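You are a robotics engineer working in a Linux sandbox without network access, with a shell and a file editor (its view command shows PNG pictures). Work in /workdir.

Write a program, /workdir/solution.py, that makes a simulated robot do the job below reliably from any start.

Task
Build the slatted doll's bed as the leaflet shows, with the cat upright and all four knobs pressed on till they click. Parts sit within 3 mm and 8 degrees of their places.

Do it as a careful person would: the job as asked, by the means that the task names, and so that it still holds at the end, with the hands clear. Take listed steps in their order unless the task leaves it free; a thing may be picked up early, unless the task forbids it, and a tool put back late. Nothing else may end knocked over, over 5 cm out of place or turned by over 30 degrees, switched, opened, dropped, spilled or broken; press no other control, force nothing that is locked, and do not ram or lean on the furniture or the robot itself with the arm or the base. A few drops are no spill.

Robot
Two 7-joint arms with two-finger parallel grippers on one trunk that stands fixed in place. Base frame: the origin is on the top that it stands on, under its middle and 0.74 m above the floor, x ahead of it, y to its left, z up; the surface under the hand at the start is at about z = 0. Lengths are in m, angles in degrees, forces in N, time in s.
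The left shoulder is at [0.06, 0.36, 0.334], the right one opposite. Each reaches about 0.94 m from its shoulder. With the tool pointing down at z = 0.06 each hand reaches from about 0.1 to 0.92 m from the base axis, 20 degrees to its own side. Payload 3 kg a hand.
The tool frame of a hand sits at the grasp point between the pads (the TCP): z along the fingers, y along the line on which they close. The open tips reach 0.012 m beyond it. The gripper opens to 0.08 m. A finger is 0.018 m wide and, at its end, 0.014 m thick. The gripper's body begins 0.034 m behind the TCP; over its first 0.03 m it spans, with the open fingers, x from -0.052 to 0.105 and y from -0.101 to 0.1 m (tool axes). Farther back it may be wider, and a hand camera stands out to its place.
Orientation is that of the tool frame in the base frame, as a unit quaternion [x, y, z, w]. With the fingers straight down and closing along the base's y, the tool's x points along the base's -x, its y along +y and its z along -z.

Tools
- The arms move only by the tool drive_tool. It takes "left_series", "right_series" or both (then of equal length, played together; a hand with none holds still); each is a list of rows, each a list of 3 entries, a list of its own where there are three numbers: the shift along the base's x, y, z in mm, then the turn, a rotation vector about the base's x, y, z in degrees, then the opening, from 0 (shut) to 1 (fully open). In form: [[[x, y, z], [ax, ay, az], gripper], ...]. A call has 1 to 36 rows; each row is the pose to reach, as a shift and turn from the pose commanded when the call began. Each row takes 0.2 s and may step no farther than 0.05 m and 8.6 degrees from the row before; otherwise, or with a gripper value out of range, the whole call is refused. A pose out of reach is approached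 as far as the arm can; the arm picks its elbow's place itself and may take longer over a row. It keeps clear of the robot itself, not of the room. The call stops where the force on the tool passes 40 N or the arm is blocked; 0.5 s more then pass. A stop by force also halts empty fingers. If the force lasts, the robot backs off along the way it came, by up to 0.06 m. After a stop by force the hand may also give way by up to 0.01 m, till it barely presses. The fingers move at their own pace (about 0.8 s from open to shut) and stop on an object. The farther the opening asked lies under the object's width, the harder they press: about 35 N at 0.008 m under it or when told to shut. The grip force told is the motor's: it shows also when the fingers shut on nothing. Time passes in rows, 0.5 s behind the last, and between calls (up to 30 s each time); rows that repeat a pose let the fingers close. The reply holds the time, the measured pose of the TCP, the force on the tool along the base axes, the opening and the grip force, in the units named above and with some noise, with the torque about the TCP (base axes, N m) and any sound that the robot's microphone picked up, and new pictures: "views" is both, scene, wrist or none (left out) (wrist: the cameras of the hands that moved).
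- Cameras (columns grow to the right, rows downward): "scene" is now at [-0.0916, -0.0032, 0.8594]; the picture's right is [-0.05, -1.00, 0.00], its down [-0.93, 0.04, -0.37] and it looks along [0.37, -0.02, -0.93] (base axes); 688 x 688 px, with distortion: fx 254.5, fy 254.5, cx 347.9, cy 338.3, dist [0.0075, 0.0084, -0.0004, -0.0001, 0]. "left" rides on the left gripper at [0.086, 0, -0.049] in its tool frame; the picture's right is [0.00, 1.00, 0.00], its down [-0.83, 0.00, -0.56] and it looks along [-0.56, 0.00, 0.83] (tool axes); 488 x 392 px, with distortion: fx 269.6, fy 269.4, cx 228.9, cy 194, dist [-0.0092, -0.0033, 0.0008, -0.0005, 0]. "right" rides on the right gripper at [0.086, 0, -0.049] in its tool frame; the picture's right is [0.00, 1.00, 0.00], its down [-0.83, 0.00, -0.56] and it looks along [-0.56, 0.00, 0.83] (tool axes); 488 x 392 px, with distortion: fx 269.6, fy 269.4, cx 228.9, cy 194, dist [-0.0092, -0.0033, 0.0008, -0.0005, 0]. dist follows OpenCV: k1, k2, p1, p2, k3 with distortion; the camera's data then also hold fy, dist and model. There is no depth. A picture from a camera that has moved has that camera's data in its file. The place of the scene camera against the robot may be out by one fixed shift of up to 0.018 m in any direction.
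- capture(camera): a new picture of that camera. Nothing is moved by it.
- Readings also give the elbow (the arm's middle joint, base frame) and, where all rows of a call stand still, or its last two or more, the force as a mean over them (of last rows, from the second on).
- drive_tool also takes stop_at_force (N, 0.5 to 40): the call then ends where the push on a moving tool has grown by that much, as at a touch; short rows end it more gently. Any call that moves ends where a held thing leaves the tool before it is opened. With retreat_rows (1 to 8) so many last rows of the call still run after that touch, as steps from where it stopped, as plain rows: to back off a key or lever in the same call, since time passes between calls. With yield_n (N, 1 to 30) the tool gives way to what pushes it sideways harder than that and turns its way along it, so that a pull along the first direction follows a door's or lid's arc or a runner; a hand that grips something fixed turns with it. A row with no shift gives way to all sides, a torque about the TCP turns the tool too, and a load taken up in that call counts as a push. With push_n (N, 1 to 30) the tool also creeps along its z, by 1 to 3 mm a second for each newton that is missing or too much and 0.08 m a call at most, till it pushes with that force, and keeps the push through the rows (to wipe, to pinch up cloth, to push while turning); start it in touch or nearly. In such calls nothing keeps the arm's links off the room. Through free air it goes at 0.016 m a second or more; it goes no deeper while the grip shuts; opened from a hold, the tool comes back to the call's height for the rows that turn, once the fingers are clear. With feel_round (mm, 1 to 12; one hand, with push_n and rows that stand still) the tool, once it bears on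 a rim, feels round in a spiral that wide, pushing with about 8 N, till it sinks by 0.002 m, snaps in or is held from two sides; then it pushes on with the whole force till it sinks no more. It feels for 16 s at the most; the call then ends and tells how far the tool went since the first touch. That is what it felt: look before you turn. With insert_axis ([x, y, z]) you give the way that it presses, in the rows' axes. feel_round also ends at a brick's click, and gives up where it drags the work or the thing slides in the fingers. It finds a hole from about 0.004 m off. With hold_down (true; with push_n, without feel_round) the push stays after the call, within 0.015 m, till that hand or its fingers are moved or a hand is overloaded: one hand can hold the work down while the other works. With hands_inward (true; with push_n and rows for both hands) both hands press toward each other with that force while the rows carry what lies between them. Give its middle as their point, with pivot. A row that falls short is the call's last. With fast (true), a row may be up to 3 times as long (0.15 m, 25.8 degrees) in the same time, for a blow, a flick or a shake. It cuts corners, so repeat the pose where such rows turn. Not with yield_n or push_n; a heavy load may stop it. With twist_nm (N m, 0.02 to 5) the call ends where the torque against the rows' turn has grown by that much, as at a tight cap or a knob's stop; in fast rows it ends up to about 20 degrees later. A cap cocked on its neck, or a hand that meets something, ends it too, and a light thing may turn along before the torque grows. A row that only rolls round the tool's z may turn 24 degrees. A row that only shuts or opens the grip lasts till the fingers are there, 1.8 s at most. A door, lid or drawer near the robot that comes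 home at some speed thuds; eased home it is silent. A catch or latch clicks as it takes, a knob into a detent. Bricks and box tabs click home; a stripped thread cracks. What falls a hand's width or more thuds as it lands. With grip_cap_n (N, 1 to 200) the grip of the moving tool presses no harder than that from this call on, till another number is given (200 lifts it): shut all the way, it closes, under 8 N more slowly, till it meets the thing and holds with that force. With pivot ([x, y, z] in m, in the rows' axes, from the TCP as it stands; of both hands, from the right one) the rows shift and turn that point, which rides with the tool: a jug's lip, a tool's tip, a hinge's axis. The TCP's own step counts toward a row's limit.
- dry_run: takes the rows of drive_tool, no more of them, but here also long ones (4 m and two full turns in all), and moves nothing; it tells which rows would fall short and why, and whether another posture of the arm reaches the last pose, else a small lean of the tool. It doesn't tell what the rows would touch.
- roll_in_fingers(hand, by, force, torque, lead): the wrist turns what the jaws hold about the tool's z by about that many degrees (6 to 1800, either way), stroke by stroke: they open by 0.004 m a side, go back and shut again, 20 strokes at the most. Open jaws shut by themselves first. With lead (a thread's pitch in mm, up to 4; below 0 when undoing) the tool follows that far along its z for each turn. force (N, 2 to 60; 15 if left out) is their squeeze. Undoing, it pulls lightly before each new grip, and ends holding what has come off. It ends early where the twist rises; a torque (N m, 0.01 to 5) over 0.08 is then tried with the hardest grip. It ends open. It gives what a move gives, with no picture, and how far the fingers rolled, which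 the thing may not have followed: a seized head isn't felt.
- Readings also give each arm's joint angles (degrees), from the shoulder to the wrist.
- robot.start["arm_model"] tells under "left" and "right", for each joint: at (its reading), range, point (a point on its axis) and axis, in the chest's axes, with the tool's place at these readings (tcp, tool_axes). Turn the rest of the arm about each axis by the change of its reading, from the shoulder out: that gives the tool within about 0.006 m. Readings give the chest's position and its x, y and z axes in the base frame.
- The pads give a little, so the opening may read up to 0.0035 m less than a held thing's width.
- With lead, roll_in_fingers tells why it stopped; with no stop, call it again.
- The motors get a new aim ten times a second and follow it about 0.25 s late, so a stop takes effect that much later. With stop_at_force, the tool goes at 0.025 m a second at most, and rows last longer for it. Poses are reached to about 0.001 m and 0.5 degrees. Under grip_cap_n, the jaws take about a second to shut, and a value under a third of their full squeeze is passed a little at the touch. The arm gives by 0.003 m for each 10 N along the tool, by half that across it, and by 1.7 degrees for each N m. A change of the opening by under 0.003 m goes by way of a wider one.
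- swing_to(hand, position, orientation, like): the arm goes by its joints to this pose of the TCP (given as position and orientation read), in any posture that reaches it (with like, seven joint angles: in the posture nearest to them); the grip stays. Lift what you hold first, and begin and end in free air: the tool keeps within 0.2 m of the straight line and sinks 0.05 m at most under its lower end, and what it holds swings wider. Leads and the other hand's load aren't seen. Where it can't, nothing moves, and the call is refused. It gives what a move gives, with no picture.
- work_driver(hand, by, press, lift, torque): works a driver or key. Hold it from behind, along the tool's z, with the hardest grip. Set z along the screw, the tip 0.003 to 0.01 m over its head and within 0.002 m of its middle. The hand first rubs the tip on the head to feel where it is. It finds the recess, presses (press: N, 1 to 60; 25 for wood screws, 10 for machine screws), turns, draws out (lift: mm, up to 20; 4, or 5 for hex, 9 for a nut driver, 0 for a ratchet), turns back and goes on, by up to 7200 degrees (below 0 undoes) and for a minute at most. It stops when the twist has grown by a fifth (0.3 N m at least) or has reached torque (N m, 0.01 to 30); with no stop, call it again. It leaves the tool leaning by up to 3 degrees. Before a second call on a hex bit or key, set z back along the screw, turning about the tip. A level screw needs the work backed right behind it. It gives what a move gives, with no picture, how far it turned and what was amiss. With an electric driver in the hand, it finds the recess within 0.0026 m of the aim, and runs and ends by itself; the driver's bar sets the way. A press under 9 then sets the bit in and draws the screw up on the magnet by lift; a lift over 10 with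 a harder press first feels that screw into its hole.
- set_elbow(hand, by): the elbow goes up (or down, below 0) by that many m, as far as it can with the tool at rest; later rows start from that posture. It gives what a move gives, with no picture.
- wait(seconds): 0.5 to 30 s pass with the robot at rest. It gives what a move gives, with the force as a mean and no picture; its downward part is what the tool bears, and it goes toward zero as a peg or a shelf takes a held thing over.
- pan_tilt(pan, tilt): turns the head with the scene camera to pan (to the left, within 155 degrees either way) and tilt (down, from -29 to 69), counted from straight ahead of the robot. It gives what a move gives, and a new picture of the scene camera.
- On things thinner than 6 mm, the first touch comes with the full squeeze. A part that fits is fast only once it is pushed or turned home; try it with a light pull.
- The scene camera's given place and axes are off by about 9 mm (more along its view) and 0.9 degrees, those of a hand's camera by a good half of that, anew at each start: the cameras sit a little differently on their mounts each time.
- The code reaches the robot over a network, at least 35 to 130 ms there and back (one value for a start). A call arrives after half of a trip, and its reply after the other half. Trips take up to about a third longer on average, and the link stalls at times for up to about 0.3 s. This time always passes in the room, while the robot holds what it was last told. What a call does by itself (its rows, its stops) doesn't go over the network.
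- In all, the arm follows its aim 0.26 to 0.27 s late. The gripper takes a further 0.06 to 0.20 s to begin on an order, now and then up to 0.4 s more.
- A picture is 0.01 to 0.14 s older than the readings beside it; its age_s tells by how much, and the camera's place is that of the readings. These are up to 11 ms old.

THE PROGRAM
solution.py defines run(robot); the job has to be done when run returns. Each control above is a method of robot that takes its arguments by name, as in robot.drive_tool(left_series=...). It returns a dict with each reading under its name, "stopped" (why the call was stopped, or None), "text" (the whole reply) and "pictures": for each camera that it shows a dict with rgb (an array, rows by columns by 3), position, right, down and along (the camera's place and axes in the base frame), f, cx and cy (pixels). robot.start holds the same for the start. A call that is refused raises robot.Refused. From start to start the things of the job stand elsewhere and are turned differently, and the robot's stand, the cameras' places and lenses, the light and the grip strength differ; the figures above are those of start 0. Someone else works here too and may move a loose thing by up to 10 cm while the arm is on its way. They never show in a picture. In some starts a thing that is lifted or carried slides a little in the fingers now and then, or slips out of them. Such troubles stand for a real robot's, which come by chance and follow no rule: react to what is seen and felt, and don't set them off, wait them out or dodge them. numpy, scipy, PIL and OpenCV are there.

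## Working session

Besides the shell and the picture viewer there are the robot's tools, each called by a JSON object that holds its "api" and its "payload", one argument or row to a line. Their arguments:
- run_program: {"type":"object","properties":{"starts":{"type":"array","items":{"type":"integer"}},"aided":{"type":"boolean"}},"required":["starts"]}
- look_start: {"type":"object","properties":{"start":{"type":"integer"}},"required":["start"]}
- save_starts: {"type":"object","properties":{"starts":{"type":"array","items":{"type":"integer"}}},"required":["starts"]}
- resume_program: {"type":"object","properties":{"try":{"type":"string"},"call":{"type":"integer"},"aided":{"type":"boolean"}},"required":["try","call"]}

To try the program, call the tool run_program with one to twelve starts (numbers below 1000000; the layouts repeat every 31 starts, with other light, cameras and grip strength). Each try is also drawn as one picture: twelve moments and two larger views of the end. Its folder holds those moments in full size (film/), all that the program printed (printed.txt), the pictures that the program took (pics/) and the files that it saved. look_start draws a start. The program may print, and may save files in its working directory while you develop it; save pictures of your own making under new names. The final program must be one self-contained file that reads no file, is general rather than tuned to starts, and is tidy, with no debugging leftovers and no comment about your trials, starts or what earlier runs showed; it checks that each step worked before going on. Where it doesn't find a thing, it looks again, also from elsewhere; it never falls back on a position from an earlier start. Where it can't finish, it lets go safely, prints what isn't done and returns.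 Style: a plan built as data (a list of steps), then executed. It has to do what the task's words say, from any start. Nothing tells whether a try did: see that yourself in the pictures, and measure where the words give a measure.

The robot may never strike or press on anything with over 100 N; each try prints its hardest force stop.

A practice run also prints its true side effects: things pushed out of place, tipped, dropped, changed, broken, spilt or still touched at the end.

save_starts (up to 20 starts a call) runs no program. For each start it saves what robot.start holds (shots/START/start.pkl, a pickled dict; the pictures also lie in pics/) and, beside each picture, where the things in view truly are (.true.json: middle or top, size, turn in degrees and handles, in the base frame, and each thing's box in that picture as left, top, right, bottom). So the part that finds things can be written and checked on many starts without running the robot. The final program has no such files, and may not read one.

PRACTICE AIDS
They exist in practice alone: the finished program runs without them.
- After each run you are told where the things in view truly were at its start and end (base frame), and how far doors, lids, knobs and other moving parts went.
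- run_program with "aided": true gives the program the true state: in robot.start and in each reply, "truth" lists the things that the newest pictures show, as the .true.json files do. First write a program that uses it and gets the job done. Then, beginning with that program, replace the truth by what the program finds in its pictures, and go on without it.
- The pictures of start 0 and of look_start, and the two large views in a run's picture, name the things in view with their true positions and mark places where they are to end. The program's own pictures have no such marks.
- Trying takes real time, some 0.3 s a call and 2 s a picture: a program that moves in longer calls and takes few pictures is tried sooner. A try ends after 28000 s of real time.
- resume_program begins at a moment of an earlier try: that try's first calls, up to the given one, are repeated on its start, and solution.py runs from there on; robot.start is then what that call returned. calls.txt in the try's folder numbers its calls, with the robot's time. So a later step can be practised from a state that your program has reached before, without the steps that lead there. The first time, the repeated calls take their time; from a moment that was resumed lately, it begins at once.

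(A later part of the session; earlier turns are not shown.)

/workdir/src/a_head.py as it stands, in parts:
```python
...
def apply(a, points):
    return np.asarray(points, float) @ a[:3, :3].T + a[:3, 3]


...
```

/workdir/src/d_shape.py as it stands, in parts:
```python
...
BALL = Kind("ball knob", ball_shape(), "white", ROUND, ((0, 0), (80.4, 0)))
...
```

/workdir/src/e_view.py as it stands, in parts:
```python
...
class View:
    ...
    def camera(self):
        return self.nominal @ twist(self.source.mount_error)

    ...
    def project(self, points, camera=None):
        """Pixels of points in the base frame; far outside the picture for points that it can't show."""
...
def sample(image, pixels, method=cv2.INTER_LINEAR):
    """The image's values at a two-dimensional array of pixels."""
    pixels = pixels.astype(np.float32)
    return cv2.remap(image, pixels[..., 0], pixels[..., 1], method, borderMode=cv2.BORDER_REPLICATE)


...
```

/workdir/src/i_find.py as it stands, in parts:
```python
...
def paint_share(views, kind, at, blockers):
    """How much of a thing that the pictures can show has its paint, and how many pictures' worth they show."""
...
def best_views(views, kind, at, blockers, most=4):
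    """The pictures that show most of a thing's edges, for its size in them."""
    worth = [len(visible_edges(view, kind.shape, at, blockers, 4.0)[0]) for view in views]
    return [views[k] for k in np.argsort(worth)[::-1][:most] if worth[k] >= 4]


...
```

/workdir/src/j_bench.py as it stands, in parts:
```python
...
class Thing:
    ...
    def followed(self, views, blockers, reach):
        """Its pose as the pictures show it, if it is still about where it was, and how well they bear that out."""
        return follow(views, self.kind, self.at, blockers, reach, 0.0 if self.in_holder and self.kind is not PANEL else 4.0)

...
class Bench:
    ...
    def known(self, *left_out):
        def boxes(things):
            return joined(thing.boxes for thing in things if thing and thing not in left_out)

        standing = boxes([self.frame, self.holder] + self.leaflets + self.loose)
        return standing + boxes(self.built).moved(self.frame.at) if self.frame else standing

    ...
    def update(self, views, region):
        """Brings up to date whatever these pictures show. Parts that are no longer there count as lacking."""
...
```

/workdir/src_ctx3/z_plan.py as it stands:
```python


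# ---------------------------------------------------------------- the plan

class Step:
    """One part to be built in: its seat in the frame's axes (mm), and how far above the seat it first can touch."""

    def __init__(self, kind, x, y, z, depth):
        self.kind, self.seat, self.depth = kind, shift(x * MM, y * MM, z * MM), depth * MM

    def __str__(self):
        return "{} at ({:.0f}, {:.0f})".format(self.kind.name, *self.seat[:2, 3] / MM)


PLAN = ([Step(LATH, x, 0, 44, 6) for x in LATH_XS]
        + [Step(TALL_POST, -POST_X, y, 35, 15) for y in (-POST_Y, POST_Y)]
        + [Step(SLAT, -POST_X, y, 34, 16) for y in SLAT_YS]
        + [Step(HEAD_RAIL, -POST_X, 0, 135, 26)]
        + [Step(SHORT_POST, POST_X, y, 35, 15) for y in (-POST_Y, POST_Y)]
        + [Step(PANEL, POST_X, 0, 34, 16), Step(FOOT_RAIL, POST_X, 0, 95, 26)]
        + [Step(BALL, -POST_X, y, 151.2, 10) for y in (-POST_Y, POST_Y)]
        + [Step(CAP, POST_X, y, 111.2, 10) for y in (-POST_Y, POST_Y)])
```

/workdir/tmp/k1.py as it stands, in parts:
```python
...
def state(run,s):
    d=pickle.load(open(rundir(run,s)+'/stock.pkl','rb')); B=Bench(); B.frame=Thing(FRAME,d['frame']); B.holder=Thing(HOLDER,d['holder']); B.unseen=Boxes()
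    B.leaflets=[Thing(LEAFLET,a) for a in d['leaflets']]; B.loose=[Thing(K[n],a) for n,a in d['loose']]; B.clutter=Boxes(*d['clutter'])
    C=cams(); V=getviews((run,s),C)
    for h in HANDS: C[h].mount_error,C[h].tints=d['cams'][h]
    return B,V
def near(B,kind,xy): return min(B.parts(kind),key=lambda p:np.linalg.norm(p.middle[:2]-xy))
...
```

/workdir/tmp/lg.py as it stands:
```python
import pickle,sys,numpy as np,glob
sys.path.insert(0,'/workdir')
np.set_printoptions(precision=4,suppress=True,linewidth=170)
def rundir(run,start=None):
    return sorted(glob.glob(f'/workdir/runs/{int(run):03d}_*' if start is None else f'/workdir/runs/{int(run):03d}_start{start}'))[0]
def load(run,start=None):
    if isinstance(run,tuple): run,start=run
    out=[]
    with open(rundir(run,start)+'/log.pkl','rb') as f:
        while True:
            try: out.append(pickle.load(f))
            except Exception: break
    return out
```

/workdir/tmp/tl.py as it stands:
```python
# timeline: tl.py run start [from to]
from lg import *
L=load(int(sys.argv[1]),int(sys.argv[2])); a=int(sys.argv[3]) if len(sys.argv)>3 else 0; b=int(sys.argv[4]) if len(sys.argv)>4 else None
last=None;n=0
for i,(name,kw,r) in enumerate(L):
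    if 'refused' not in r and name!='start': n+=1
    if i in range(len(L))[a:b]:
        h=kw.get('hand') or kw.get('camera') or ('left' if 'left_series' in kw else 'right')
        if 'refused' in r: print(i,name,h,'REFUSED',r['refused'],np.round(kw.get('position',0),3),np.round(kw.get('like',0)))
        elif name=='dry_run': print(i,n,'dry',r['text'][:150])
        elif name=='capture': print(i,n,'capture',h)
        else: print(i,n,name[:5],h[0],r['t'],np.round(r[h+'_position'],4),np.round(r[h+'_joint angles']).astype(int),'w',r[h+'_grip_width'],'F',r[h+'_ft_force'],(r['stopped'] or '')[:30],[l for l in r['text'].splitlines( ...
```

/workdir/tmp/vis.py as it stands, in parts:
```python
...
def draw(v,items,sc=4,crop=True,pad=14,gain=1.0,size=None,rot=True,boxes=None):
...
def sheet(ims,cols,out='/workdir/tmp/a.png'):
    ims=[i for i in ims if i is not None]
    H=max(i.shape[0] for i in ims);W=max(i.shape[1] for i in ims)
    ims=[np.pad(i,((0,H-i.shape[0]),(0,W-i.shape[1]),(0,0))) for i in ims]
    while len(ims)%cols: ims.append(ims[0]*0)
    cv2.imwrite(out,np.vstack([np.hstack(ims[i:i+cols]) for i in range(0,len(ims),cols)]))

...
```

View /workdir/tmp/a.png

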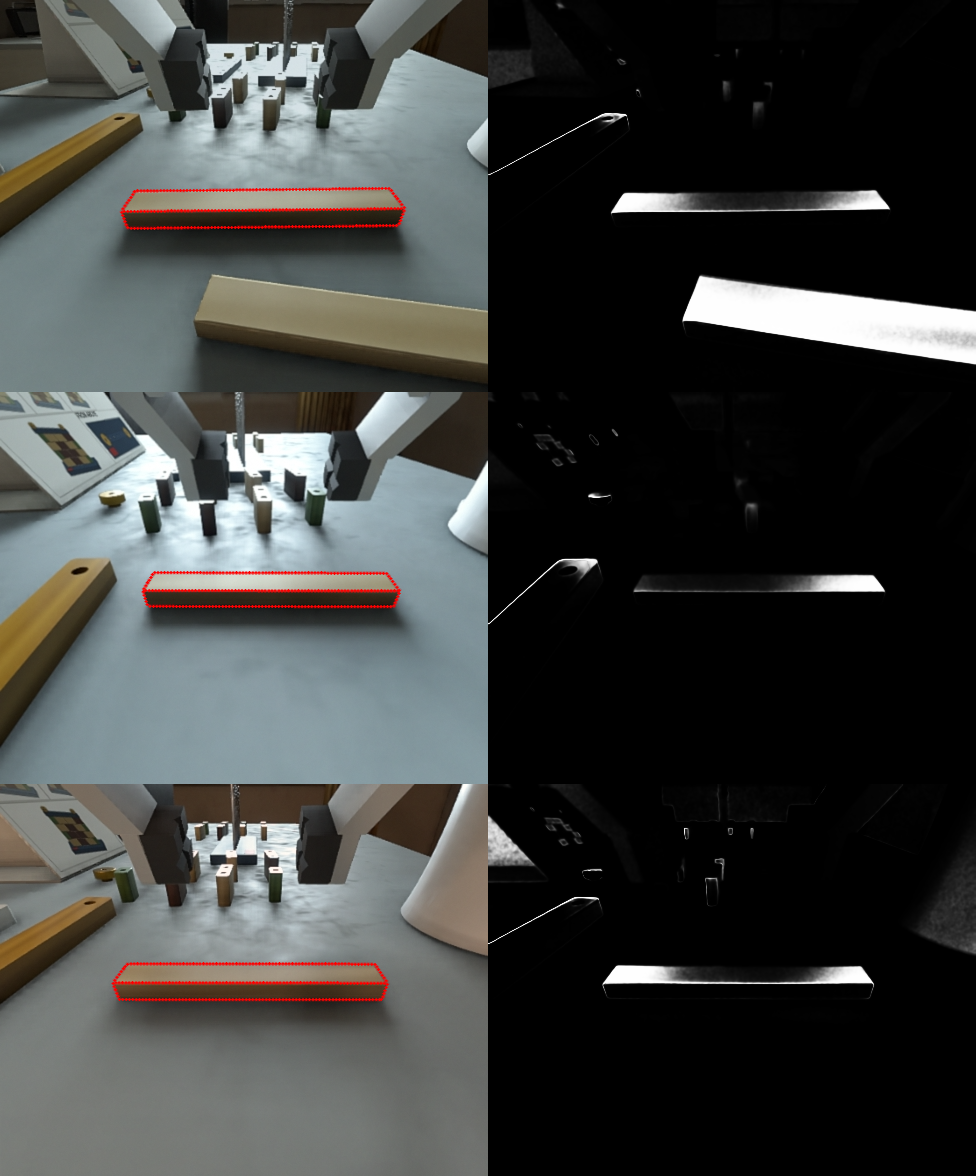

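```bash
cd /workdir/tmp && python tl.py 029 21 139 200 | cut -c1-150 | grep -v capture | head -32; cat > m2.py <<'EOF'
from k1 import *
B,V=state(29,21)
W=[v for v in V if 139<v.r['t']<236]
print([(v.call,v.name,v.r['t']) for v in W])
sheet([np.ascontiguousarray(v.rgb[::-1,::-1,::-1]) for v in W[:9]],3)
EOF
python m2.py
```

```text
140 138 swing r 268.9 [0.3401 0.2547 0.0762] [  65   42    1   97   -1   42 -111] w 0.0187 F [0.4, 0.1, 0.3]  
141 139 drive r 272.5 [0.3402 0.2551 0.0649] [  65   43    1   97   -1   41 -111] w 0.0187 F [0.1, -0.5, -0.1] stopped in row 15 (right hand) 
142 140 drive r 279.3 [0.3356 0.2544 0.064 ] [  65   43    1   97   -1   41 -109] w 0.0187 F [0.4, -0.7, 0.6] stopped in row 3 (right hand): 
143 141 drive r 280.5 [0.3356 0.2544 0.0639] [  65   43    1   97   -1   41 -109] w 0.0229 F [-0.7, 0.2, 0.0]  
144 142 drive r 281.9 [0.3369 0.2535 0.0867] [  64   40    2   97   -1   43 -109] w 0.0229 F [1.4, -0.4, -0.5]  
145 143 swing r 284.6 [0.3398 0.2677 0.1593] [ 66  31   0 104   7  35 -27] w 0.0229 F [-0.6, 0.3, 1.0]  
147 145 swing r 287.0 [0.3757 0.3011 0.1594] [ 63  42  -1  83  14  53 -82] w 0.0229 F [-0.3, -1.0, -0.4]  
149 147 swing r 289.5 [0.3604 0.3488 0.1671] [  65   51    4   66   -4   63 -147] w 0.0229 F [-0.9, 0.6, -0.1]  
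151 149 swing r 291.4 [0.4084 0.3338 0.2503] [  62   47    4   61  -10   70 -112] w 0.0229 F [0.2, 0.3, 1.1]  
153 151 swing r 296.4 [0.3236 0.3342 0.2594] [65 48 -1 56 18 85 61] w 0.0229 F [-0.3, -0.2, 0.0]  
155 153 swing r 298.2 [0.3196 0.3565 0.2104] [ 79  45 -16  72  24  62 102] w 0.0229 F [0.2, 1.2, -0.6]  
157 155 swing r 300.9 [0.3194 0.3115 0.2104] [65 46  4 66  2 78 23] w 0.0229 F [-0.3, 0.1, 0.1]  
159 157 swing r 304.1 [0.3914 0.2846 0.1997] [ 61  39   2  82  -1  59 -72] w 0.0229 F [0.3, -0.2, 1.1]  
161 159 swing r 306.4 [0.4066 0.3574 0.1997] [  63   62    4   40   -3   79 -135] w 0.0229 F [-0.8, -0.6, -0.5]  
163 161 swing r 314.4 [0.6663 0.0612 0.3453] [  32   38    4   61   -3   81 -112] w 0.0229 F [0.5, -0.9, 0.3]  
164 162 swing r 317.1 [ 0.6195 -0.4556  0.4912] [ -7   2  -2  93  -1  86 -79] w 0.0229 F [0.3, -1.0, -0.6]  
165 163 swing r 319.3 [ 0.266  -0.6532  0.5155] [-54 -35  -1 125   0  90 -44] w 0.0229 F [-0.1, -0.1, 0.4]  
166 164 swing l 321.4 [0.4313 0.3911 0.429 ] [ -7 -29  -1 132   6  85  -4] w 0.0799 F [0.5, -1.1, -0.4]  
167 165 swing l 323.4 [0.3224 0.0999 0.3458] [ 38 -22   1 138  12  80  35] w 0.0799 F [-0.2, 0.5, -0.1]  
169 167 swing l 325.6 [0.3228 0.3999 0.3451] [ -8 -40   0 150  -2  88  -7] w 0.0799 F [0.3, 1.0, 0.6]  
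171 169 swing l 327.9 [0.3224 0.7005 0.3456] [-54 -13   8 130 -13  77 -43] w 0.0799 F [-0.2, -0.8, -0.1]  
173 171 swing l 332.1 [0.3002 0.8497 0.3658] [-78  -6   8 123  28  57  96] w 0.0799 F [0.3, -0.4, -0.5]  
175 173 swing l 334.1 [0.3674 0.5092 0.3539] [-59 -48  25 155  32  68 102] w 0.0799 F [0.7, -0.5, -0.3]  
177 175 swing l 341.6 [0.3667 0.2093 0.3541] [  29  -47   -2  160   -2   55 -177] w 0.0799 F [1.0, 0.1, -0.1]  
179 177 swing l 345.6 [0.2656 0.6534 0.5153] [-54 -35  -1 125   0  90 -44] w 0.0799 F [-0.6, 0.0, -0.4]  
180 178 swing r 348.0 [ 0.3225 -0.5     0.3455] [-24 -34   1 147  -7  85 -22] w 0.0229 F [0.9, 0.1, -0.3]  
182 180 swing r 350.2 [ 0.3223 -0.1994  0.3457] [ 23 -33   3 146   9  84  23] w 0.0229 F [-0.1, -0.3, 0.2]  
184 182 swing r 354.6 [ 0.3761 -0.0501  0.3543] [  48  -24   -1  142  -12   54 -126] w 0.0229 F [0.4, -0.3, 0.0]  
186 184 swing r 356.6 [ 0.3755 -0.3501  0.3542] [   8  -53   -5  163   -6   58 -173] w 0.0229 F [-0.6, -0.8, 1.6]  
188 186 swing r 358.8 [ 0.376  -0.6199  0.3544] [  18  -52  -52  146  -38   64 -190] w 0.0229 F [0.0, -0.5, -0.7]  
190 188 drive r 367.1 [ 0.3761 -0.6199  0.3542] [  18  -52  -52  146  -38   64 -190] w 0.036 F [-0.2, 0.0, 0.1]  
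191 189 swing r 369.9 [ 0.5706 -0.3238  0.3357] [  32  -13  -25  135  -23   46 -153] w 0.036 F [0.1, 0.1, 0.7]  
[(72, 'right', 157.8), (76, 'right', 162.3), (86, 'right', 175.6), (93, 'right', 191.6), (95, 'right', 194.4), (99, 'right', 198.9), (103, 'right', 206.5), (110, 'right', 221.4), (112, 'right', 224.2), (116, 'right', 228.7), (120, 'right', 235.2)]
```

View /workdir/tmp/a.png

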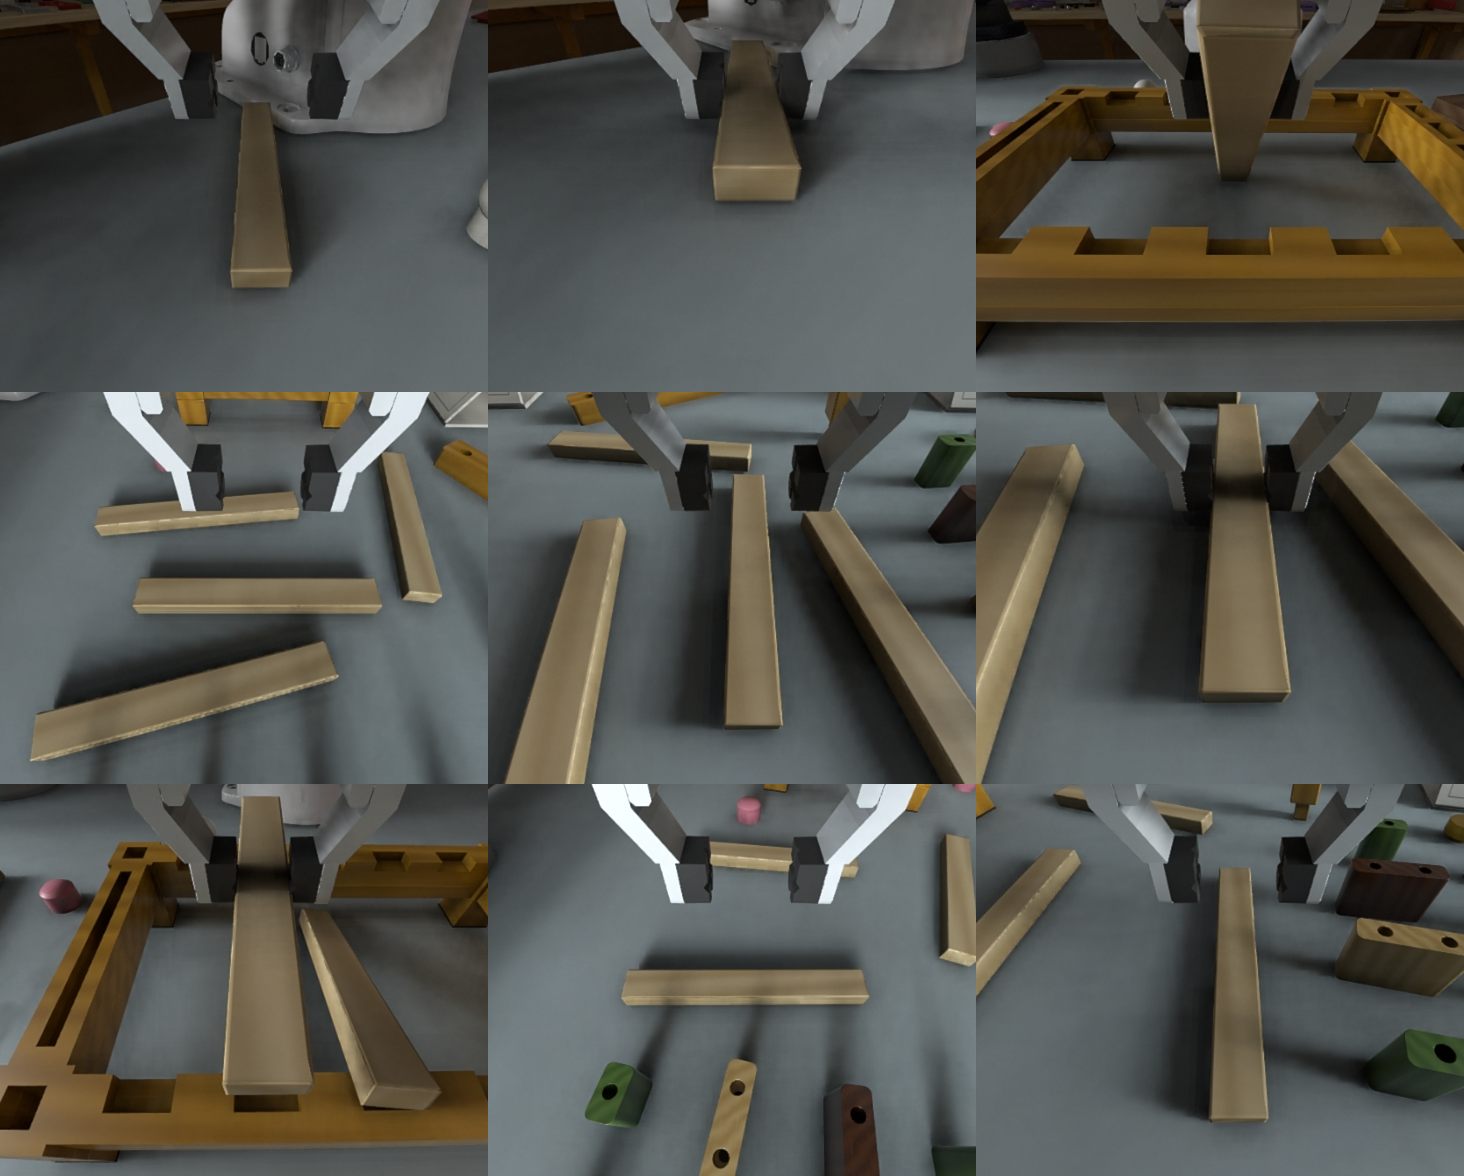

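```bash
cd /workdir/tmp && python tl.py 029 21 70 94 | cut -c1-150 | grep -v capture; grep -n "PEDESTALS =" -B3 -A6 ../src/c_boxes.py; echo; cut -c1-260 ../runs/029_start3112/log.txt | head -10; echo;  cut -c1-200 ../runs/029_start30/log.txt | sed -n '38,60p'; grep -n "panel" ../runs/029_start6219/log.txt | cut -c1-200 | head -5
```

```text
70 70 swing r 156.8 [0.0954 0.202  0.1155] [ 81  20   5 130  26  22 -72] w 0.0356 F [0.2, 0.1, 0.3]  
71 71 swing r 157.8 [0.0963 0.2019 0.0552] [ 82  29   5 128  33  16 -79] w 0.0356 F [-0.4, -0.1, 0.2]  
73 73 swing r 158.7 [0.0947 0.2011 0.0551] [ 82  29   6 128  33  16 -79] w 0.0356 F [0.5, 0.1, -0.2]  
74 74 drive r 161.1 [0.0947 0.2018 0.0154] [ 80  35   8 126  34  11 -81] w 0.0356 F [0.0, -0.3, 0.2]  
75 75 drive r 162.3 [0.0947 0.2018 0.0153] [ 80  35   8 126  34  11 -82] w 0.0189 F [0.0, 0.1, 0.9]  
77 77 drive r 163.9 [0.0948 0.2016 0.0545] [ 81  29   6 128  32  15 -78] w 0.0189 F [0.6, 0.3, -1.1]  
78 swing_to right REFUSED it found no way there; nothing moved [0.093 0.162 0.235] [ -4.  -2.  88. 137.  22.  36. -67.]
79 78 swing r 166.8 [0.0797 0.2075 0.2021] [ 38  14  48 132  26  26 -71] w 0.0195 F [0.2, 0.1, -0.3]  
80 swing_to right REFUSED it found no way there; nothing moved [0.093 0.162 0.235] [ -4.  -2.  88. 137.  22.  36. -67.]
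81 79 swing r 168.2 [0.0854 0.1896 0.2425] [ 18   6  67 135  24  31 -69] w 0.0195 F [0.0, -0.6, 0.0]  
82 80 swing r 169.5 [0.0925 0.1612 0.2345] [  8   0  77 137  20  35 -65] w 0.0195 F [0.8, 0.2, -1.0]  
83 81 swing r 171.6 [0.0903 0.1217 0.4748] [ 42 -24  33 120  27  74 -67] w 0.0195 F [-0.1, 0.3, -0.6]  
84 82 swing r 174.1 [0.3519 0.2979 0.3261] [  56   39    9   63    8   85 -114] w 0.0195 F [0.6, 0.0, 0.0]  
85 83 swing r 175.6 [0.3687 0.3342 0.087 ] [  62   62    2   57   13   68 -120] w 0.0195 F [-0.3, -0.6, 2.1]  
87 85 swing r 176.5 [0.3665 0.3331 0.0727] [  62   63    2   57   13   67 -120] w 0.0195 F [-0.3, 0.1, 0.2]  
88 86 drive r 180.5 [0.3674 0.3331 0.059 ] [  62   64    2   56   13   66 -120] w 0.0194 F [0.9, 0.3, 1.9]  
89 87 drive r 181.4 [0.3673 0.3329 0.0578] [  62   64    2   57   13   65 -120] w 0.0362 F [0.0, -0.4, -1.1]  
90 88 drive r 182.8 [0.3675 0.3328 0.0876] [  62   61    2   59   12   67 -120] w 0.0362 F [-0.6, -0.3, 0.6]  
91 89 drive r 188.3 [0.3675 0.3329 0.0875] [  62   61    2   58   12   67 -120] w 0.0305 F [0.0, -0.4, 0.2]  
92 90 swing r 191.6 [0.3231 0.0052 0.0906] [ 51  13   4 144  -8  26 -27] w 0.0305 F [-0.2, -0.4, -0.7]  
104-MAST = box((-70, -25, 70), (70, 25, 106), 2) + rod((0, 0, 0), (0, 0, 35), 46) + rod((0, 0, 100), (-160, 0, 850), 17)
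105-PEDESTAL = (box((-154, -85, 0), (25, 85, 12), 10) + box((-110, -25, 0), (10, 25, 25), 60)
106-            + rod((0, 0, 0), (0, 0, 270), 64))
107:PEDESTALS = joined(PEDESTAL.moved(shift(*SHOULDER[hand][:2])) for hand in HANDS)
108-LINKS = {0: rod((0, -70, 0), (0, 70, 0), 62),
109-         2: rod((0, 0, 0), (0, 0, 220), 62) + rod((0, 0, 220), (82, 0, 316), 62),
110-         3: rod((0, -55, 0), (0, 55, 0), 58) + rod((0, 0, 0), (-82, 0, 100), 62),
111-         4: (rod((0, 0, -280), (0, 0, -220), 60) + rod((0, 50, -200), (0, 85, -30), 42)
112-             + rod((0, 0, 0), (0, 80, 0), 52)),
113-         5: rod((0, 0, 0), (-88, 0, 0), 48)}

calibrated 0.98 6 87.3

lath [40.  0.] l 87 c12.6 seen 0.52 p0.75 s1.0 [ 0.2 -1.3] lead seen 0.85 p0.90 s1.0 [1.4 5.9] w-0.7  | frame 0.99 [-4.  -1.4] 0.91 > [-0.5  0.4 -2.1] 
lath [-40.   0.] l 163 c14.0 seen 0.76 p0.63 s1.0 [ 0.4 -0.1] lead seen 0.69 p0.95 s1.0 [-0.6  0.5] w-0.9  | frame 0.99 [-6.9 -1.7] 1.37 > [-0.3  0.1  0.3] 
lath [0. 0.] l 214 c12.0 seen 0.87 p0.92 s1.0 [0.3 0.1] seen 0.69 p0.94 s1.0 [-3.2  0.7] w-0.9  | frame 0.97 [-0.4  0.2] 0.03 > [ 0.8 -0.3  2.4] feel 17 [ 2.  -3.   0.1] 
lath [-80.   0.] l 271 c16.5 seen 0.72 p0.94 s1.0 [ 0.9 -0.3] seen 0.71 p0.89 s1.0 [-0.9  0.4] w-1.2  | frame 0.95 [ 1.  -2.6] 0.65 > [ 0.5 -0.   4.7] feel 12 [ 1.1  1.1 -0.4] 
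DRAG frame [15. 26.  0.] lath l 330 c42.8 | frame 0.98 [2.5 1.9] 0.88 w-0.9  slid [14.3 25.6  0. ] [-1.1 -1.1  0.8] None  gone head rail 0.29 [0.375 0.271 0.008]
  fallen head rail [0.27 0.  ] (array([0.382, 0.309, 0.008]), array([0., 0., 1.]))
  whole table


foot rail [117.   0.] l 751 c0.2 seen 0.74 p0.78 s1.0 [0.3 0.3] seen 0.89 p0.89 s1.0 [0.1 0.1] w-0.9  | frame 0.97 [-0.4 -0.3] 0.06 > [-0.   0.  -0.3] 
 CHECK frame 0.81 | 0.69 [-0.4  0.   0.6] 0.7
ball knob [-117.  -72.] r 785 c0.8 seen 0.55 p0.66 s1.0 [0.5 0.5] seen 0.66 p0.69 s1.0 [0.3 0.4] w-2.4  | frame 0.93 [-0.3  0.1] 0.03 > [ 0.5 -0.  10.3] feel 7 [-0.4  2.7  1.7] press 8 [0.3 3.6 1.7] p
 ! Misplaced('a ball knob has not clicked on') 839.4 [0.243 0.185 0.208]
  gone ball knob 0.27 [0.241 0.18  0.168]
  fallen ball knob [0.] 
  whole table
  fallen ball knob [0.12 0.  ] (array([0.431, 0.259, 0.012]), array([-0.99,  0.  ,  0.17]))
  fallen ball knob [0.] 
  fallen ball knob [0.37 0.43] (array([0.03 , 0.917, 0.06 ]), array([-0.96,  0.  ,  0.28]))

ball knob rest l 978 c13.4 seen 0.22 p0.93 s1.0 [-5.2 -3.6] seen 0.07 p0.39 s1.0 [3.3 6.1]
 ! Misplaced('a ball knob is not where it was') 996.9 [0.038 0.916 0.108]
  fallen ball knob [0.24 0.31] (array([0.028, 0.927, 0.046]), array([0.16, 0.05, 0.99]))
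  whole table
  fallen ball knob [0.] 
  fallen ball knob [0.] 
  fallen ball knob [0.31 0.3 ] (array([0.033, 0.923, 0.017]), array([0., 0., 1.]))
  fallen ball knob [0.3  0.31] (array([0.032, 0.922, 0.019]), array([0.12, 0.04, 0.99]))
  fallen ball knob [0.24 0.27] (array([0.032, 0.913, 0.035]), array([-0.14,  0.01,  0.99]))

 ! Misplaced('no hand can bring a ball knob to its seat') 1185.5 [0.136 1.046 0.21 ]
  look: there is no free way for the left arm
38:panel [117.   0.] r 802 c10.7 seen 0.66 p0.94 s0.8 [-2.  -0.9] seen 0.55 p0.94 s0.8 [0.9 2. ] w-0.4  Fz -0.3
41:panel [117.   0.] r 836 c2.0
44:panel rest r 836 c0.5 down [0.1 0.8 0.4]
45:panel [117.   0.] l 851 c1.8 seen 0.06 p0.01 s1.0 [-4.3 -0.7]
46: ! Misplaced('a panel is not where it was') 863.2 [ 0.365 -0.155  0.112]
```

```bash
cd /workdir/tmp && grep -n "^ball" ../runs/029_start30/log.txt | head -1 | cut -c100-400; cat > m3.py <<'EOF'
from k1 import *
ims=[]
for s,t0,t1,xy in ((3112,447,480,(.309,.703)),(3109,838,870,(.393,.308)),(6219,371,400,(.467,-.058))):
    B,V=state(29,s); p=near(B,BALL,xy); W=[v for v in V if t0<v.r['t']<t1][:6]
    W2=best_views(W,BALL,p.at,B.known(p))
    print(s,len(W),len(W2),p.followed(W,B.known(p),.004)[1],paint_share(W,BALL,p.at,B.known(p)))
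    for v in (W2+W2+W2+W2)[:4]:
        px=v.project(apply(p.at,[[0,0,.021],[0,0,.03]])); print('  ',sample(v.colours,px[None])[0].astype(float).round(2).tolist(),round(np.linalg.norm(v.camera[:3,3]-p.middle),2),np.round(paint_share([v],BALL,p.at,B.known(p)),2))
        ims.append(draw(v,[(BALL.shape,p.at)],pad=30,size=260))
sheet(ims,4)
EOF
python m3.py; sed -n 135,250p ../src/i_find.py
```

```text
 w-2.4  | frame 0.93 [-0.3  0.1] 0.03 > [ 0.5 -0.  10.3] feel 7 [-0.4  2.7  1.7] press 8 [0.3 3.6 1.7] press 14 [1.  4.7 1.6] press 20 [2.5 5.8 1.6] 
3112 1 1 0.2623032654643861 (0.30627687237079276, 1.0)
   [[0.12, -0.11, -0.13], [0.14, -0.14, 0.42]] 0.45 [0.31 1.  ]
   [[0.12, -0.11, -0.13], [0.14, -0.14, 0.42]] 0.45 [0.31 1.  ]
   [[0.12, -0.11, -0.13], [0.14, -0.14, 0.42]] 0.45 [0.31 1.  ]
   [[0.12, -0.11, -0.13], [0.14, -0.14, 0.42]] 0.45 [0.31 1.  ]
3109 6 2 0.12522151363852982 (0.054245550358978, 2.0)
   [[0.45, -1.63, -1.06], [0.44, -1.59, -1.05]] 0.65 [0. 1.]
   [[-0.11, 0.07, 0.32], [0.01, -0.01, 0.57]] 0.64 [0.11 1.  ]
   [[0.45, -1.63, -1.06], [0.44, -1.59, -1.05]] 0.65 [0. 1.]
   [[-0.11, 0.07, 0.32], [0.01, -0.01, 0.57]] 0.64 [0.11 1.  ]
6219 6 2 0.4008283357473893 (0.3805971675627755, 1.0833333333333333)
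   [[-0.05, 0.03, 0.82], [0.07, -0.03, 0.83]] 0.41 [0.34 0.93]
   [[-0.08, 0.04, 0.77], [-0.08, 0.04, 0.77]] 0.36 [0. 0.]
   [[-0.05, 0.03, 0.82], [0.07, -0.03, 0.83]] 0.41 [0.34 0.93]
   [[-0.08, 0.04, 0.77], [-0.08, 0.04, 0.77]] 0.36 [0. 0.]
            for guess in guesses:
                lever = np.linalg.norm(np.ptp(apply(guess, kind.shape.corners)[:, :2], axis=0)) / 2
                at, score = follow(views, kind, guess, blockers, 0.006, min(45.0, np.degrees(0.014 / lever)))
                found = distinct(kind, found + [(score, at)])
            if sum(score > SURE for score, _ in found) >= wanted:
                return found[:wanted]
    return [(score, at) for score, at in found[:wanted] if score > least]


def painted_points(views, paint, region, blockers, same_paint):
    """Points in space that the pictures show in a paint for which no known thing accounts, and how surely."""
    lines = [np.arange(low, high, 0.004) for low, high in (*region.T, (0.003, 0.14))]
    points = np.stack(np.meshgrid(*lines), -1).reshape(-1, len(lines[2]), 3).astype(np.float32)
    votes = []
    for view in views:
        pixels, painted = view.project(points), likeness(view.colours, paint)
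        against = (1 - painted) * (0.6 + 1.4 * likeness(view.colours, "table"))
        vote = sample(np.float32(painted * view.uncovered(same_paint) - against), pixels)
        votes.append((vote * view.inside(pixels)).ravel().astype(np.float32))
    keep = np.maximum(votes, 0).sum(0) > 1.5
    points = points.reshape(-1, 3)[keep]
    merit = sum(vote[keep] * ~hidden(points, view.camera[:3, 3], view.body + blockers) for view, vote in zip(views, votes))
    return points[merit > 1.5], merit[merit > 1.5]


def streaks(points, merit, length, most=3):
    """The middles and directions of the straight streaks, of about this length, that hold most of the points."""
    random, found = np.random.default_rng(0), []
    while len(found) < most and len(points) > 15:
        best = np.zeros(len(points))
        for a, b in points[random.integers(len(points), size=(300, 2))]:
            along = (points - (a + b) / 2) @ unit(b - a)
            aside = np.linalg.norm(points - (a + b) / 2 - np.outer(along, unit(b - a)), axis=1)
            weights = merit * np.exp(-(aside / 0.014) ** 4) * (np.abs(along) < 0.6 * length)
            best = weights if weights.sum() > best.sum() else best
        middle = np.average(points, 0, best)
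        way = np.linalg.eigh(np.cov(points.T, aweights=best))[1][:, 2]
        found.append((middle + way * np.percentile((points[best > 0.5] - middle) @ way, (1, 99)).mean(), way))
        points, merit = points[best < 0.01], merit[best < 0.01]
    return found


def find_tumbled(views, kind, blockers, same_paint, region):
    """The likeliest pose of a part that may lie on other things or lean against them, as (score, pose)."""
    shape, found = kind.shape, [(0.0, None)]
    sizes = np.ptp(shape.corners, axis=0)
    for middle, way in streaks(*painted_points(views, kind.paint, region, blockers, same_paint), sizes.max()):
        across = unit(np.cross(UP, way) + 1e-6)
        streak = np.array([way, across, np.cross(way, across)]).T
        for rest, flip in itertools.product(kind.rests, (0, 180)):
            long = rest[:3, shape.long_axis]
            at = turn("z", flip - np.degrees(np.arctan2(long[1], long[0]))) @ pose(axes=rest[:3, :3]) @ shift(*-shape.middle)
            is_long = sizes.max() > 0.06 and abs(long[2]) < 0.5
            at = pose(middle, streak if is_long else np.eye(3)) @ at
            some = best_views(views, kind, at, blockers, 5)
            if some and not (flip and kind.alike == 2 and rest[2, 2] > 0.9):
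                for first, reach, turn_reach in ((1, 0.012, 30 * is_long), (2, 0.012, 6), (0, 0.016, 6), (1, 0.004, 15 * is_long)):
                    plane = pose(apply(at, shape.middle), np.roll(streak if is_long else np.eye(3), -first, 1))
                    at = search(some, shape, at, blockers, reach, turn_reach, plane=plane)[0]
                at, score = follow_freely(some, kind, at, blockers)
                if rest_height(kind, at) > -0.003 and gaps(shape.cores.moved(at), blockers).min() > -0.0075:
                    found.append((score, at))
        if max(score for score, _ in found) > SURE:
            break
    return max(found, key=lambda item: item[0])


def distinct(kind, found):
    """The surest first, and none that takes the room of a surer one."""
    kept, cores = [], kind.shape.cores
    for score, at in sorted(found, key=lambda item: -item[0]):
        if all(gaps(cores.moved(at), cores.moved(other)).min() > -0.002 for _, other in kept):
            kept.append((score, at))
    return kept


def find_leaflets(views):
    """The leaflets that stand along the far side of the table."""
    def best(at, *reaches):
        some = best_views(views, LEAFLET, at, Boxes(), 4)
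        return search(some, LEAFLET.shape, at, Boxes(), *reaches, doubt=100) if some else (at, 0.0)

    def apart_from(found, distance):
        kept = []
        for at, score in sorted(found, key=lambda item: -item[1]):
            if all(np.abs(at[:2, 3] - other[:2, 3]).max() > distance for other, _ in kept):
                kept.append((at, score))
        return kept

    rough = [best(shift(x, y), 0.055, 5.0, 0.007) for x in (0.47, 0.56, 0.65) for y in np.arange(-0.9, 1.0, 0.1)]
    exact = [best(at, 0.014, 2.0, 0.002) for at, _ in apart_from(rough, 0.015)[:12]]
    print('leaflets', [(at[:2, 3].round(3).tolist(), round(score, 2)) for at, score in apart_from(exact, 0.015)[:6]]) if VERBOSE else 0  #DEV
    return [at for at, score in apart_from(exact, 0.4) if score > 0.25]


def find_clutter(views, known):
    """Boxes over whatever else lies on the table: low ones over narrow patches, tall ones over wide patches."""
    region = np.array([[0.0, WHOLE_TABLE[0, 1]], [0.7, WHOLE_TABLE[1, 1]]])
    votes, count = overhead(views, "table", 0.015, region, known.grown(0.002))
    mask = cv2.morphologyEx(np.uint8((votes < 0.25 * count) & (count > 0.9)), cv2.MORPH_OPEN, np.ones((3, 3)))
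    labels, count = ndimage.label(mask)
    inset = ndimage.distance_transform_edt(mask) * CELL
    patches, boxes = [np.argwhere(labels == k + 1) for k in range(count)], Boxes()
    while patches:
        cells = patches.pop()
        middle, size, angle = cv2.minAreaRect(np.float32(cells))
        if len(cells) < 0.7 * size[0] * size[1] and min(size) * CELL > 0.03:
            along = cells[:, np.ptp(cells, axis=0).argmax()]
            patches += [cells[along <= along.mean()], cells[along > along.mean()]]
            continue
        height = 0.17 if inset[tuple(cells.T)].max() > 0.025 else 0.032
        at = shift(*region[0] + CELL * np.array(middle), height / 2) @ turn("z", angle)
        is_shadow = gaps(Boxes(at, (0, 0, height / 2)), known)[0] < 0.018 and min(size) * CELL < 0.025
        if not is_shadow:
            boxes += Boxes(at, ((size[0] + 1) * CELL / 2, (size[1] + 1) * CELL / 2, height / 2))
    return boxes
```

View /workdir/tmp/a.png

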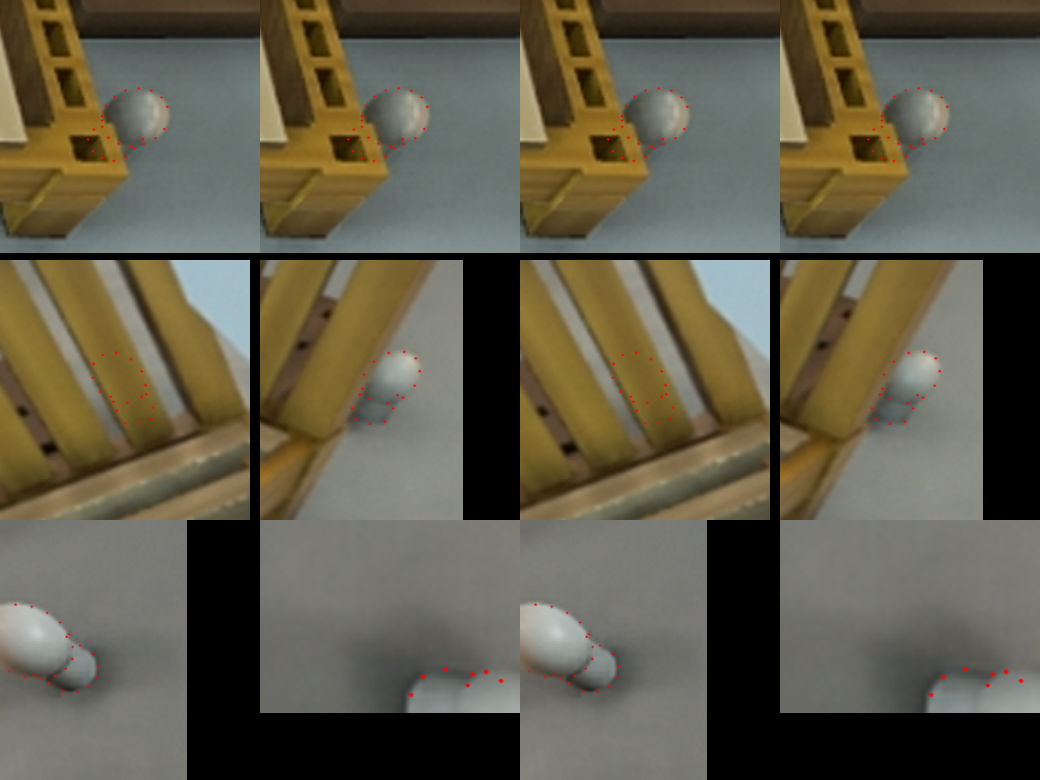

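```bash
cd /workdir
grep -h "knob \[-\?117" runs/029_*/log.txt | sed -E 's/seen [0-9.]+ p[0-9.]+ s[0-9.]+ //g; s/\| frame [0-9.]+ \[[^]]*\] [0-9.]+//' | cut -c1-190 | head -30; cd tmp; python tl.py 029 30 425 455 | cut -c1-170 | grep -v capture | head -30
```

```text
ball knob [-117.   72.] l 1184 c0.7 [-0.2  0.2] [0.1 0.2] w-2.9   > [ 0.1 -0.   0.1] ['snap']
ball knob [-117.  -72.] l 1306 c11.0 [-1.7  0.9] w-1.9   > [ 0.8 -0.1  0.1] ['snap']
flat knob [117.  72.] l 1351 c1.4 [-0.2  0.1] [0.1 0.1] w-1.1   > [ 0.2 -0.  -0. ] ['snap']
flat knob [117. -72.] r 1466 c3.1 [0.5 0.3] [-1.  -0.1] w-0.9   > [ 0.4 -0.1 -0.1] ['snap']
ball knob [-117.  -72.] r 785 c0.8 [0.5 0.5] [0.3 0.4] w-2.4   > [ 0.5 -0.  10.3] feel 7 [-0.4  2.7  1.7] press 8 [0.3 3.6 1.7] press 14 [1.  4.7 1.6] press 20 [2.5 5.8 1.6] 
ball knob [-117.   72.] l 1800 c0.2 [ 5.1 -0.8]
ball knob [-117.  -72.] r 2214 c1.0 [0.7 0.5] [-0.9 -0. ]
ball knob [-117.   72.] l 904 c0.0 [ 0.3 -1. ] [0.3 0.2] w-2.4   > [ 0.1 -0.4 -0. ] ['snap']
ball knob [-117.  -72.] l 943 c0.7 [0.7 0.4] [-0.1  0. ] w-2.4   > [ 0.1 -0.2 -0.1] ['snap']
flat knob [117. -72.] l 975 c1.5 [ 0.2 -0.1] [-0.4 -0.1] w-1.1   > [ 0.  -0.3  0. ] ['snap']
flat knob [117.  72.] l 1013 c1.9 [ 0.1 -0.5] [-0.1  0.1] w-1.0   > [ 0.1 -0.1 -0.2] ['snap']
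ball knob [-117.  -72.] l 781 c0.0 [1.9 1.5] [-0.   0.7] w-2.5   > [ 0.6 -0.3 -0.3] ['snap']
ball knob [-117.   72.] r 816 c1.3 [0.5 0.6] [-0.  0.] w-2.1   > [0.5 0.4 0.3] ['snap']
flat knob [117.  72.] r 852 c0.2 [-0.   0.3] [-0.2 -0. ] w-1.1   > [ 0.2  0.1 -0.1] ['snap']
flat knob [117. -72.] r 886 c2.0 [1.2 0.8] [0.4 0.6] w-1.2   > [0.5 0.1 0. ] ['snap']
ball knob [-117.   72.] r 899 c0.0 [-0.6  0.4] [0.2 0.1] w-2.8   > [ 0.1 -0.5  0. ] ['snap']
ball knob [-117.  -72.] l 941 c1.0 [-0.2  0.4] [ 0.4 -0.4] w-1.9   > [ 0.3  0.1 -0.1] ['snap']
flat knob [117.  72.] r 984 c0.2 [0.1 0.3] [0.2 0.2] w-1.2   > [ 0.2 -0.  -0.1] ['snap']
flat knob [117. -72.] l 1025 c1.7 [0.  0.3] [-0.1 -0.2] w-1.4   > [0.1 0.  0.1] ['snap']
ball knob [-117.   72.] r 992 c0.0 [-0.   0.1] [ 0.1 -0. ] w-2.8   > [ 0.4  0.4 -0. ] ['snap']
ball knob [-117.  -72.] l 1026 c7.2 [-0.   0.8] [-0.1 -0.1] w-2.0   > [-0.4 -0.3  9.7] feel 17 [0.  3.  9.7] feel 6 [0.9 1.  0. ] ['pop', 'snap']
flat knob [117.  72.] r 1091 c0.3 [-0.1  0.1] [-0.3 -0.1] w-1.3   > [0.2 0.6 0. ] ['snap']
flat knob [117. -72.] l 1127 c1.5 [0.3 0.3] [-0.3  0.4]
flat knob [117. -72.] l 1173 c1.5 [0.3 0.2] [ 0.2 -0.1] w-0.8   > [ 0.2 -0.   0.1] ['snap']
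425 422 swing l 759.0 [ 0.5164 -0.1937  0.0546] [ 50  51   0  84  -1  46 -36] w 0.0424 F [-0.2, 0.4, -1.3]  
426 423 drive l 761.5 [ 0.515  -0.1948  0.0145] [ 50  55   1  82  -1  43 -35] w 0.0424 F [-0.2, 0.1, 0.3]  
427 424 drive l 762.5 [ 0.515  -0.1948  0.0146] [ 50  55   1  82  -1  43 -36] w 0.0254 F [-0.3, 0.3, -0.2]  
429 426 drive l 764.1 [ 0.5149 -0.1941  0.0547] [ 50  51   1  84  -1  46 -36] w 0.0254 F [-0.3, -1.0, -0.8]  
430 427 swing l 767.8 [ 0.313  -0.0545  0.2098] [ 129    0  -70  139    0   41 -121] w 0.0254 F [0.0, 0.9, -0.1]  
431 428 swing l 770.7 [ 0.3137 -0.0541  0.1495] [  53    7    5  140   -1   32 -121] w 0.0254 F [-0.1, 0.3, -0.1]  
433 430 swing l 771.6 [ 0.3124 -0.0543  0.1436] [  53    8    5  140   -1   32 -121] w 0.0254 F [-0.4, 0.1, 0.0]  
434 431 drive l 779.3 [ 0.3122 -0.0546  0.1093] [  53   13    5  140   -2   26 -120] w 0.0254 F [-0.2, 0.2, 0.2] stopped in row 35 (left hand): 
435 432 drive l 780.6 [ 0.3121 -0.0546  0.1093] [  53   13    5  140   -2   26 -120] w 0.0425 F [0.4, 0.4, -0.1]  
436 433 drive l 782.0 [ 0.3111 -0.0536  0.1444] [  53    8    6  141   -1   31 -120] w 0.0425 F [0.2, 0.2, 1.0]  
437 434 swing l 784.6 [ 0.3126 -0.0065  0.2125] [ 54 -10   0 152  13  29 -46] w 0.0425 F [-0.3, -0.1, 0.8]  
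439 436 drive r 794.8 [ 0.2652 -0.6534  0.5157] [-54 -35  -1 125   0  90 -44] w 0.0422 F [0.5, -0.1, -0.1]  
440 437 swing l 797.2 [0.5006 0.3458 0.362 ] [  0 -22   0 139   6  59 -46] w 0.0425 F [-0.3, -0.6, 0.4]  
441 438 swing l 799.5 [0.2657 0.6534 0.5156] [-54 -35  -1 125   0  90 -45] w 0.0425 F [0.4, 0.4, -0.1]  
442 439 swing r 801.5 [ 0.5378 -0.5024  0.3507] [-16 -11   0 130  -3  58 -16] w 0.0422 F [0.3, 0.3, 0.4]  
443 440 swing r 803.4 [ 0.5635 -0.1493  0.1562] [ 17  13   6 134  -6  26  12] w 0.0422 F [0.1, 0.5, 0.0]  
445 442 swing r 807.0 [ 0.6286 -0.1337  0.0642] [  18   34    2  113   25   34 -106] w 0.0422 F [0.5, -0.6, 0.2]  
447 444 swing r 807.9 [ 0.6294 -0.1326  0.0644] [  18   35    2  112   25   35 -106] w 0.0422 F [-0.2, 0.2, 0.2]  
448 445 drive r 810.5 [ 0.6301 -0.1332  0.025 ] [  17   40    3  110   26   31 -108] w 0.0422 F [-0.3, -0.2, 0.2]  
449 446 drive r 811.5 [ 0.63   -0.1333  0.0249] [  17   40    3  110   26   31 -108] w 0.0236 F [-0.1, 0.5, -0.4]  
451 448 drive r 813.1 [ 0.6295 -0.1338  0.0636] [  17   35    3  112   24   34 -106] w 0.0236 F [-0.1, -0.3, -0.8]  
452 449 swing r 814.6 [ 0.5925 -0.1489  0.1831] [  19   16    0  122   22   44 -102] w 0.0232 F [-0.2, 0.6, -0.2]  
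453 450 swing r 815.7 [ 0.5925 -0.1496  0.3037] [ 19   6  -1 116  18  58 -97] w 0.0232 F [-0.8, -0.3, 0.5]  
454 451 swing r 817.8 [0.2422 0.1796 0.2152] [  71   16   -3  114   15   60 -136] w 0.0232 F [-0.8, -1.1, 0.1]  
```

```bash
cd /workdir/tmp && python tl.py 029 30 455 466 | cut -c1-150 | grep -v capture; cat > m4.py <<'EOF'
from k1 import *
ims=[]
for s,t0,t1 in ((30,806,845),(6208,1026,1075)):
    B,V=state(29,s); W=[v for v in V if t0<v.r['t']<t1]
    print([(v.call,v.r['t']) for v in W])
    W=W[:4] if s==30 else W[1:4]
    ims+=[cv2.resize(np.ascontiguousarray(v.rgb[::-1,::-1,::-1][20:300,100:420]),None,fx=1.1,fy=1.1) for v in W]
sheet(ims,4)
EOF
python m4.py
```

```text
456 453 swing r 818.7 [0.2427 0.1802 0.1938] [  70   18   -2  114   15   57 -136] w 0.0232 F [0.1, 0.4, 1.0]  
457 454 drive r 821.6 [0.2432 0.18   0.1864] [  70   19   -2  115   16   56 -136] w 0.0232 F [0.6, -1.0, 0.8] stopped in row 11 (right hand) 
458 455 drive r 828.8 [0.2423 0.1829 0.1778] [  70   20   -1  114   15   56 -136] w 0.0232 F [-0.1, -0.7, 1.4] stopped in row 3 (right hand): 
459 456 drive r 830.6 [0.243  0.1838 0.1778] [  69   20   -1  114   15   56 -136] w 0.0232 F [1.1, -0.2, 1.0] stopped in row 6 (right hand): 
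460 457 drive r 833.1 [0.2437 0.1849 0.1777] [  69   20   -1  114   15   56 -136] w 0.0232 F [0.1, -0.8, 1.6] stopped in row 9 (right hand): 
461 458 drive r 835.4 [0.2451 0.1859 0.1777] [  69   20   -1  114   15   56 -136] w 0.0232 F [-1.4, -1.5, 16.4]  
462 459 drive r 837.6 [0.2448 0.1856 0.178 ] [  69   20   -1  113   15   56 -136] w 0.0415 F [-0.1, 0.0, 0.6]  
463 460 drive r 839.4 [0.2433 0.1848 0.208 ] [  68   18    0  113   14   59 -135] w 0.0415 F [0.6, 0.9, 0.2]  
464 461 swing r 840.9 [0.316  0.2679 0.2298] [  66   31    2   88    0   66 -163] w 0.0415 F [0.9, -0.7, -0.3]  
[(446, 807.0), (450, 811.5), (455, 817.8), (465, 840.9)]
[(522, 1036.3), (525, 1039.4), (529, 1044.7), (534, 1051.0)]
```

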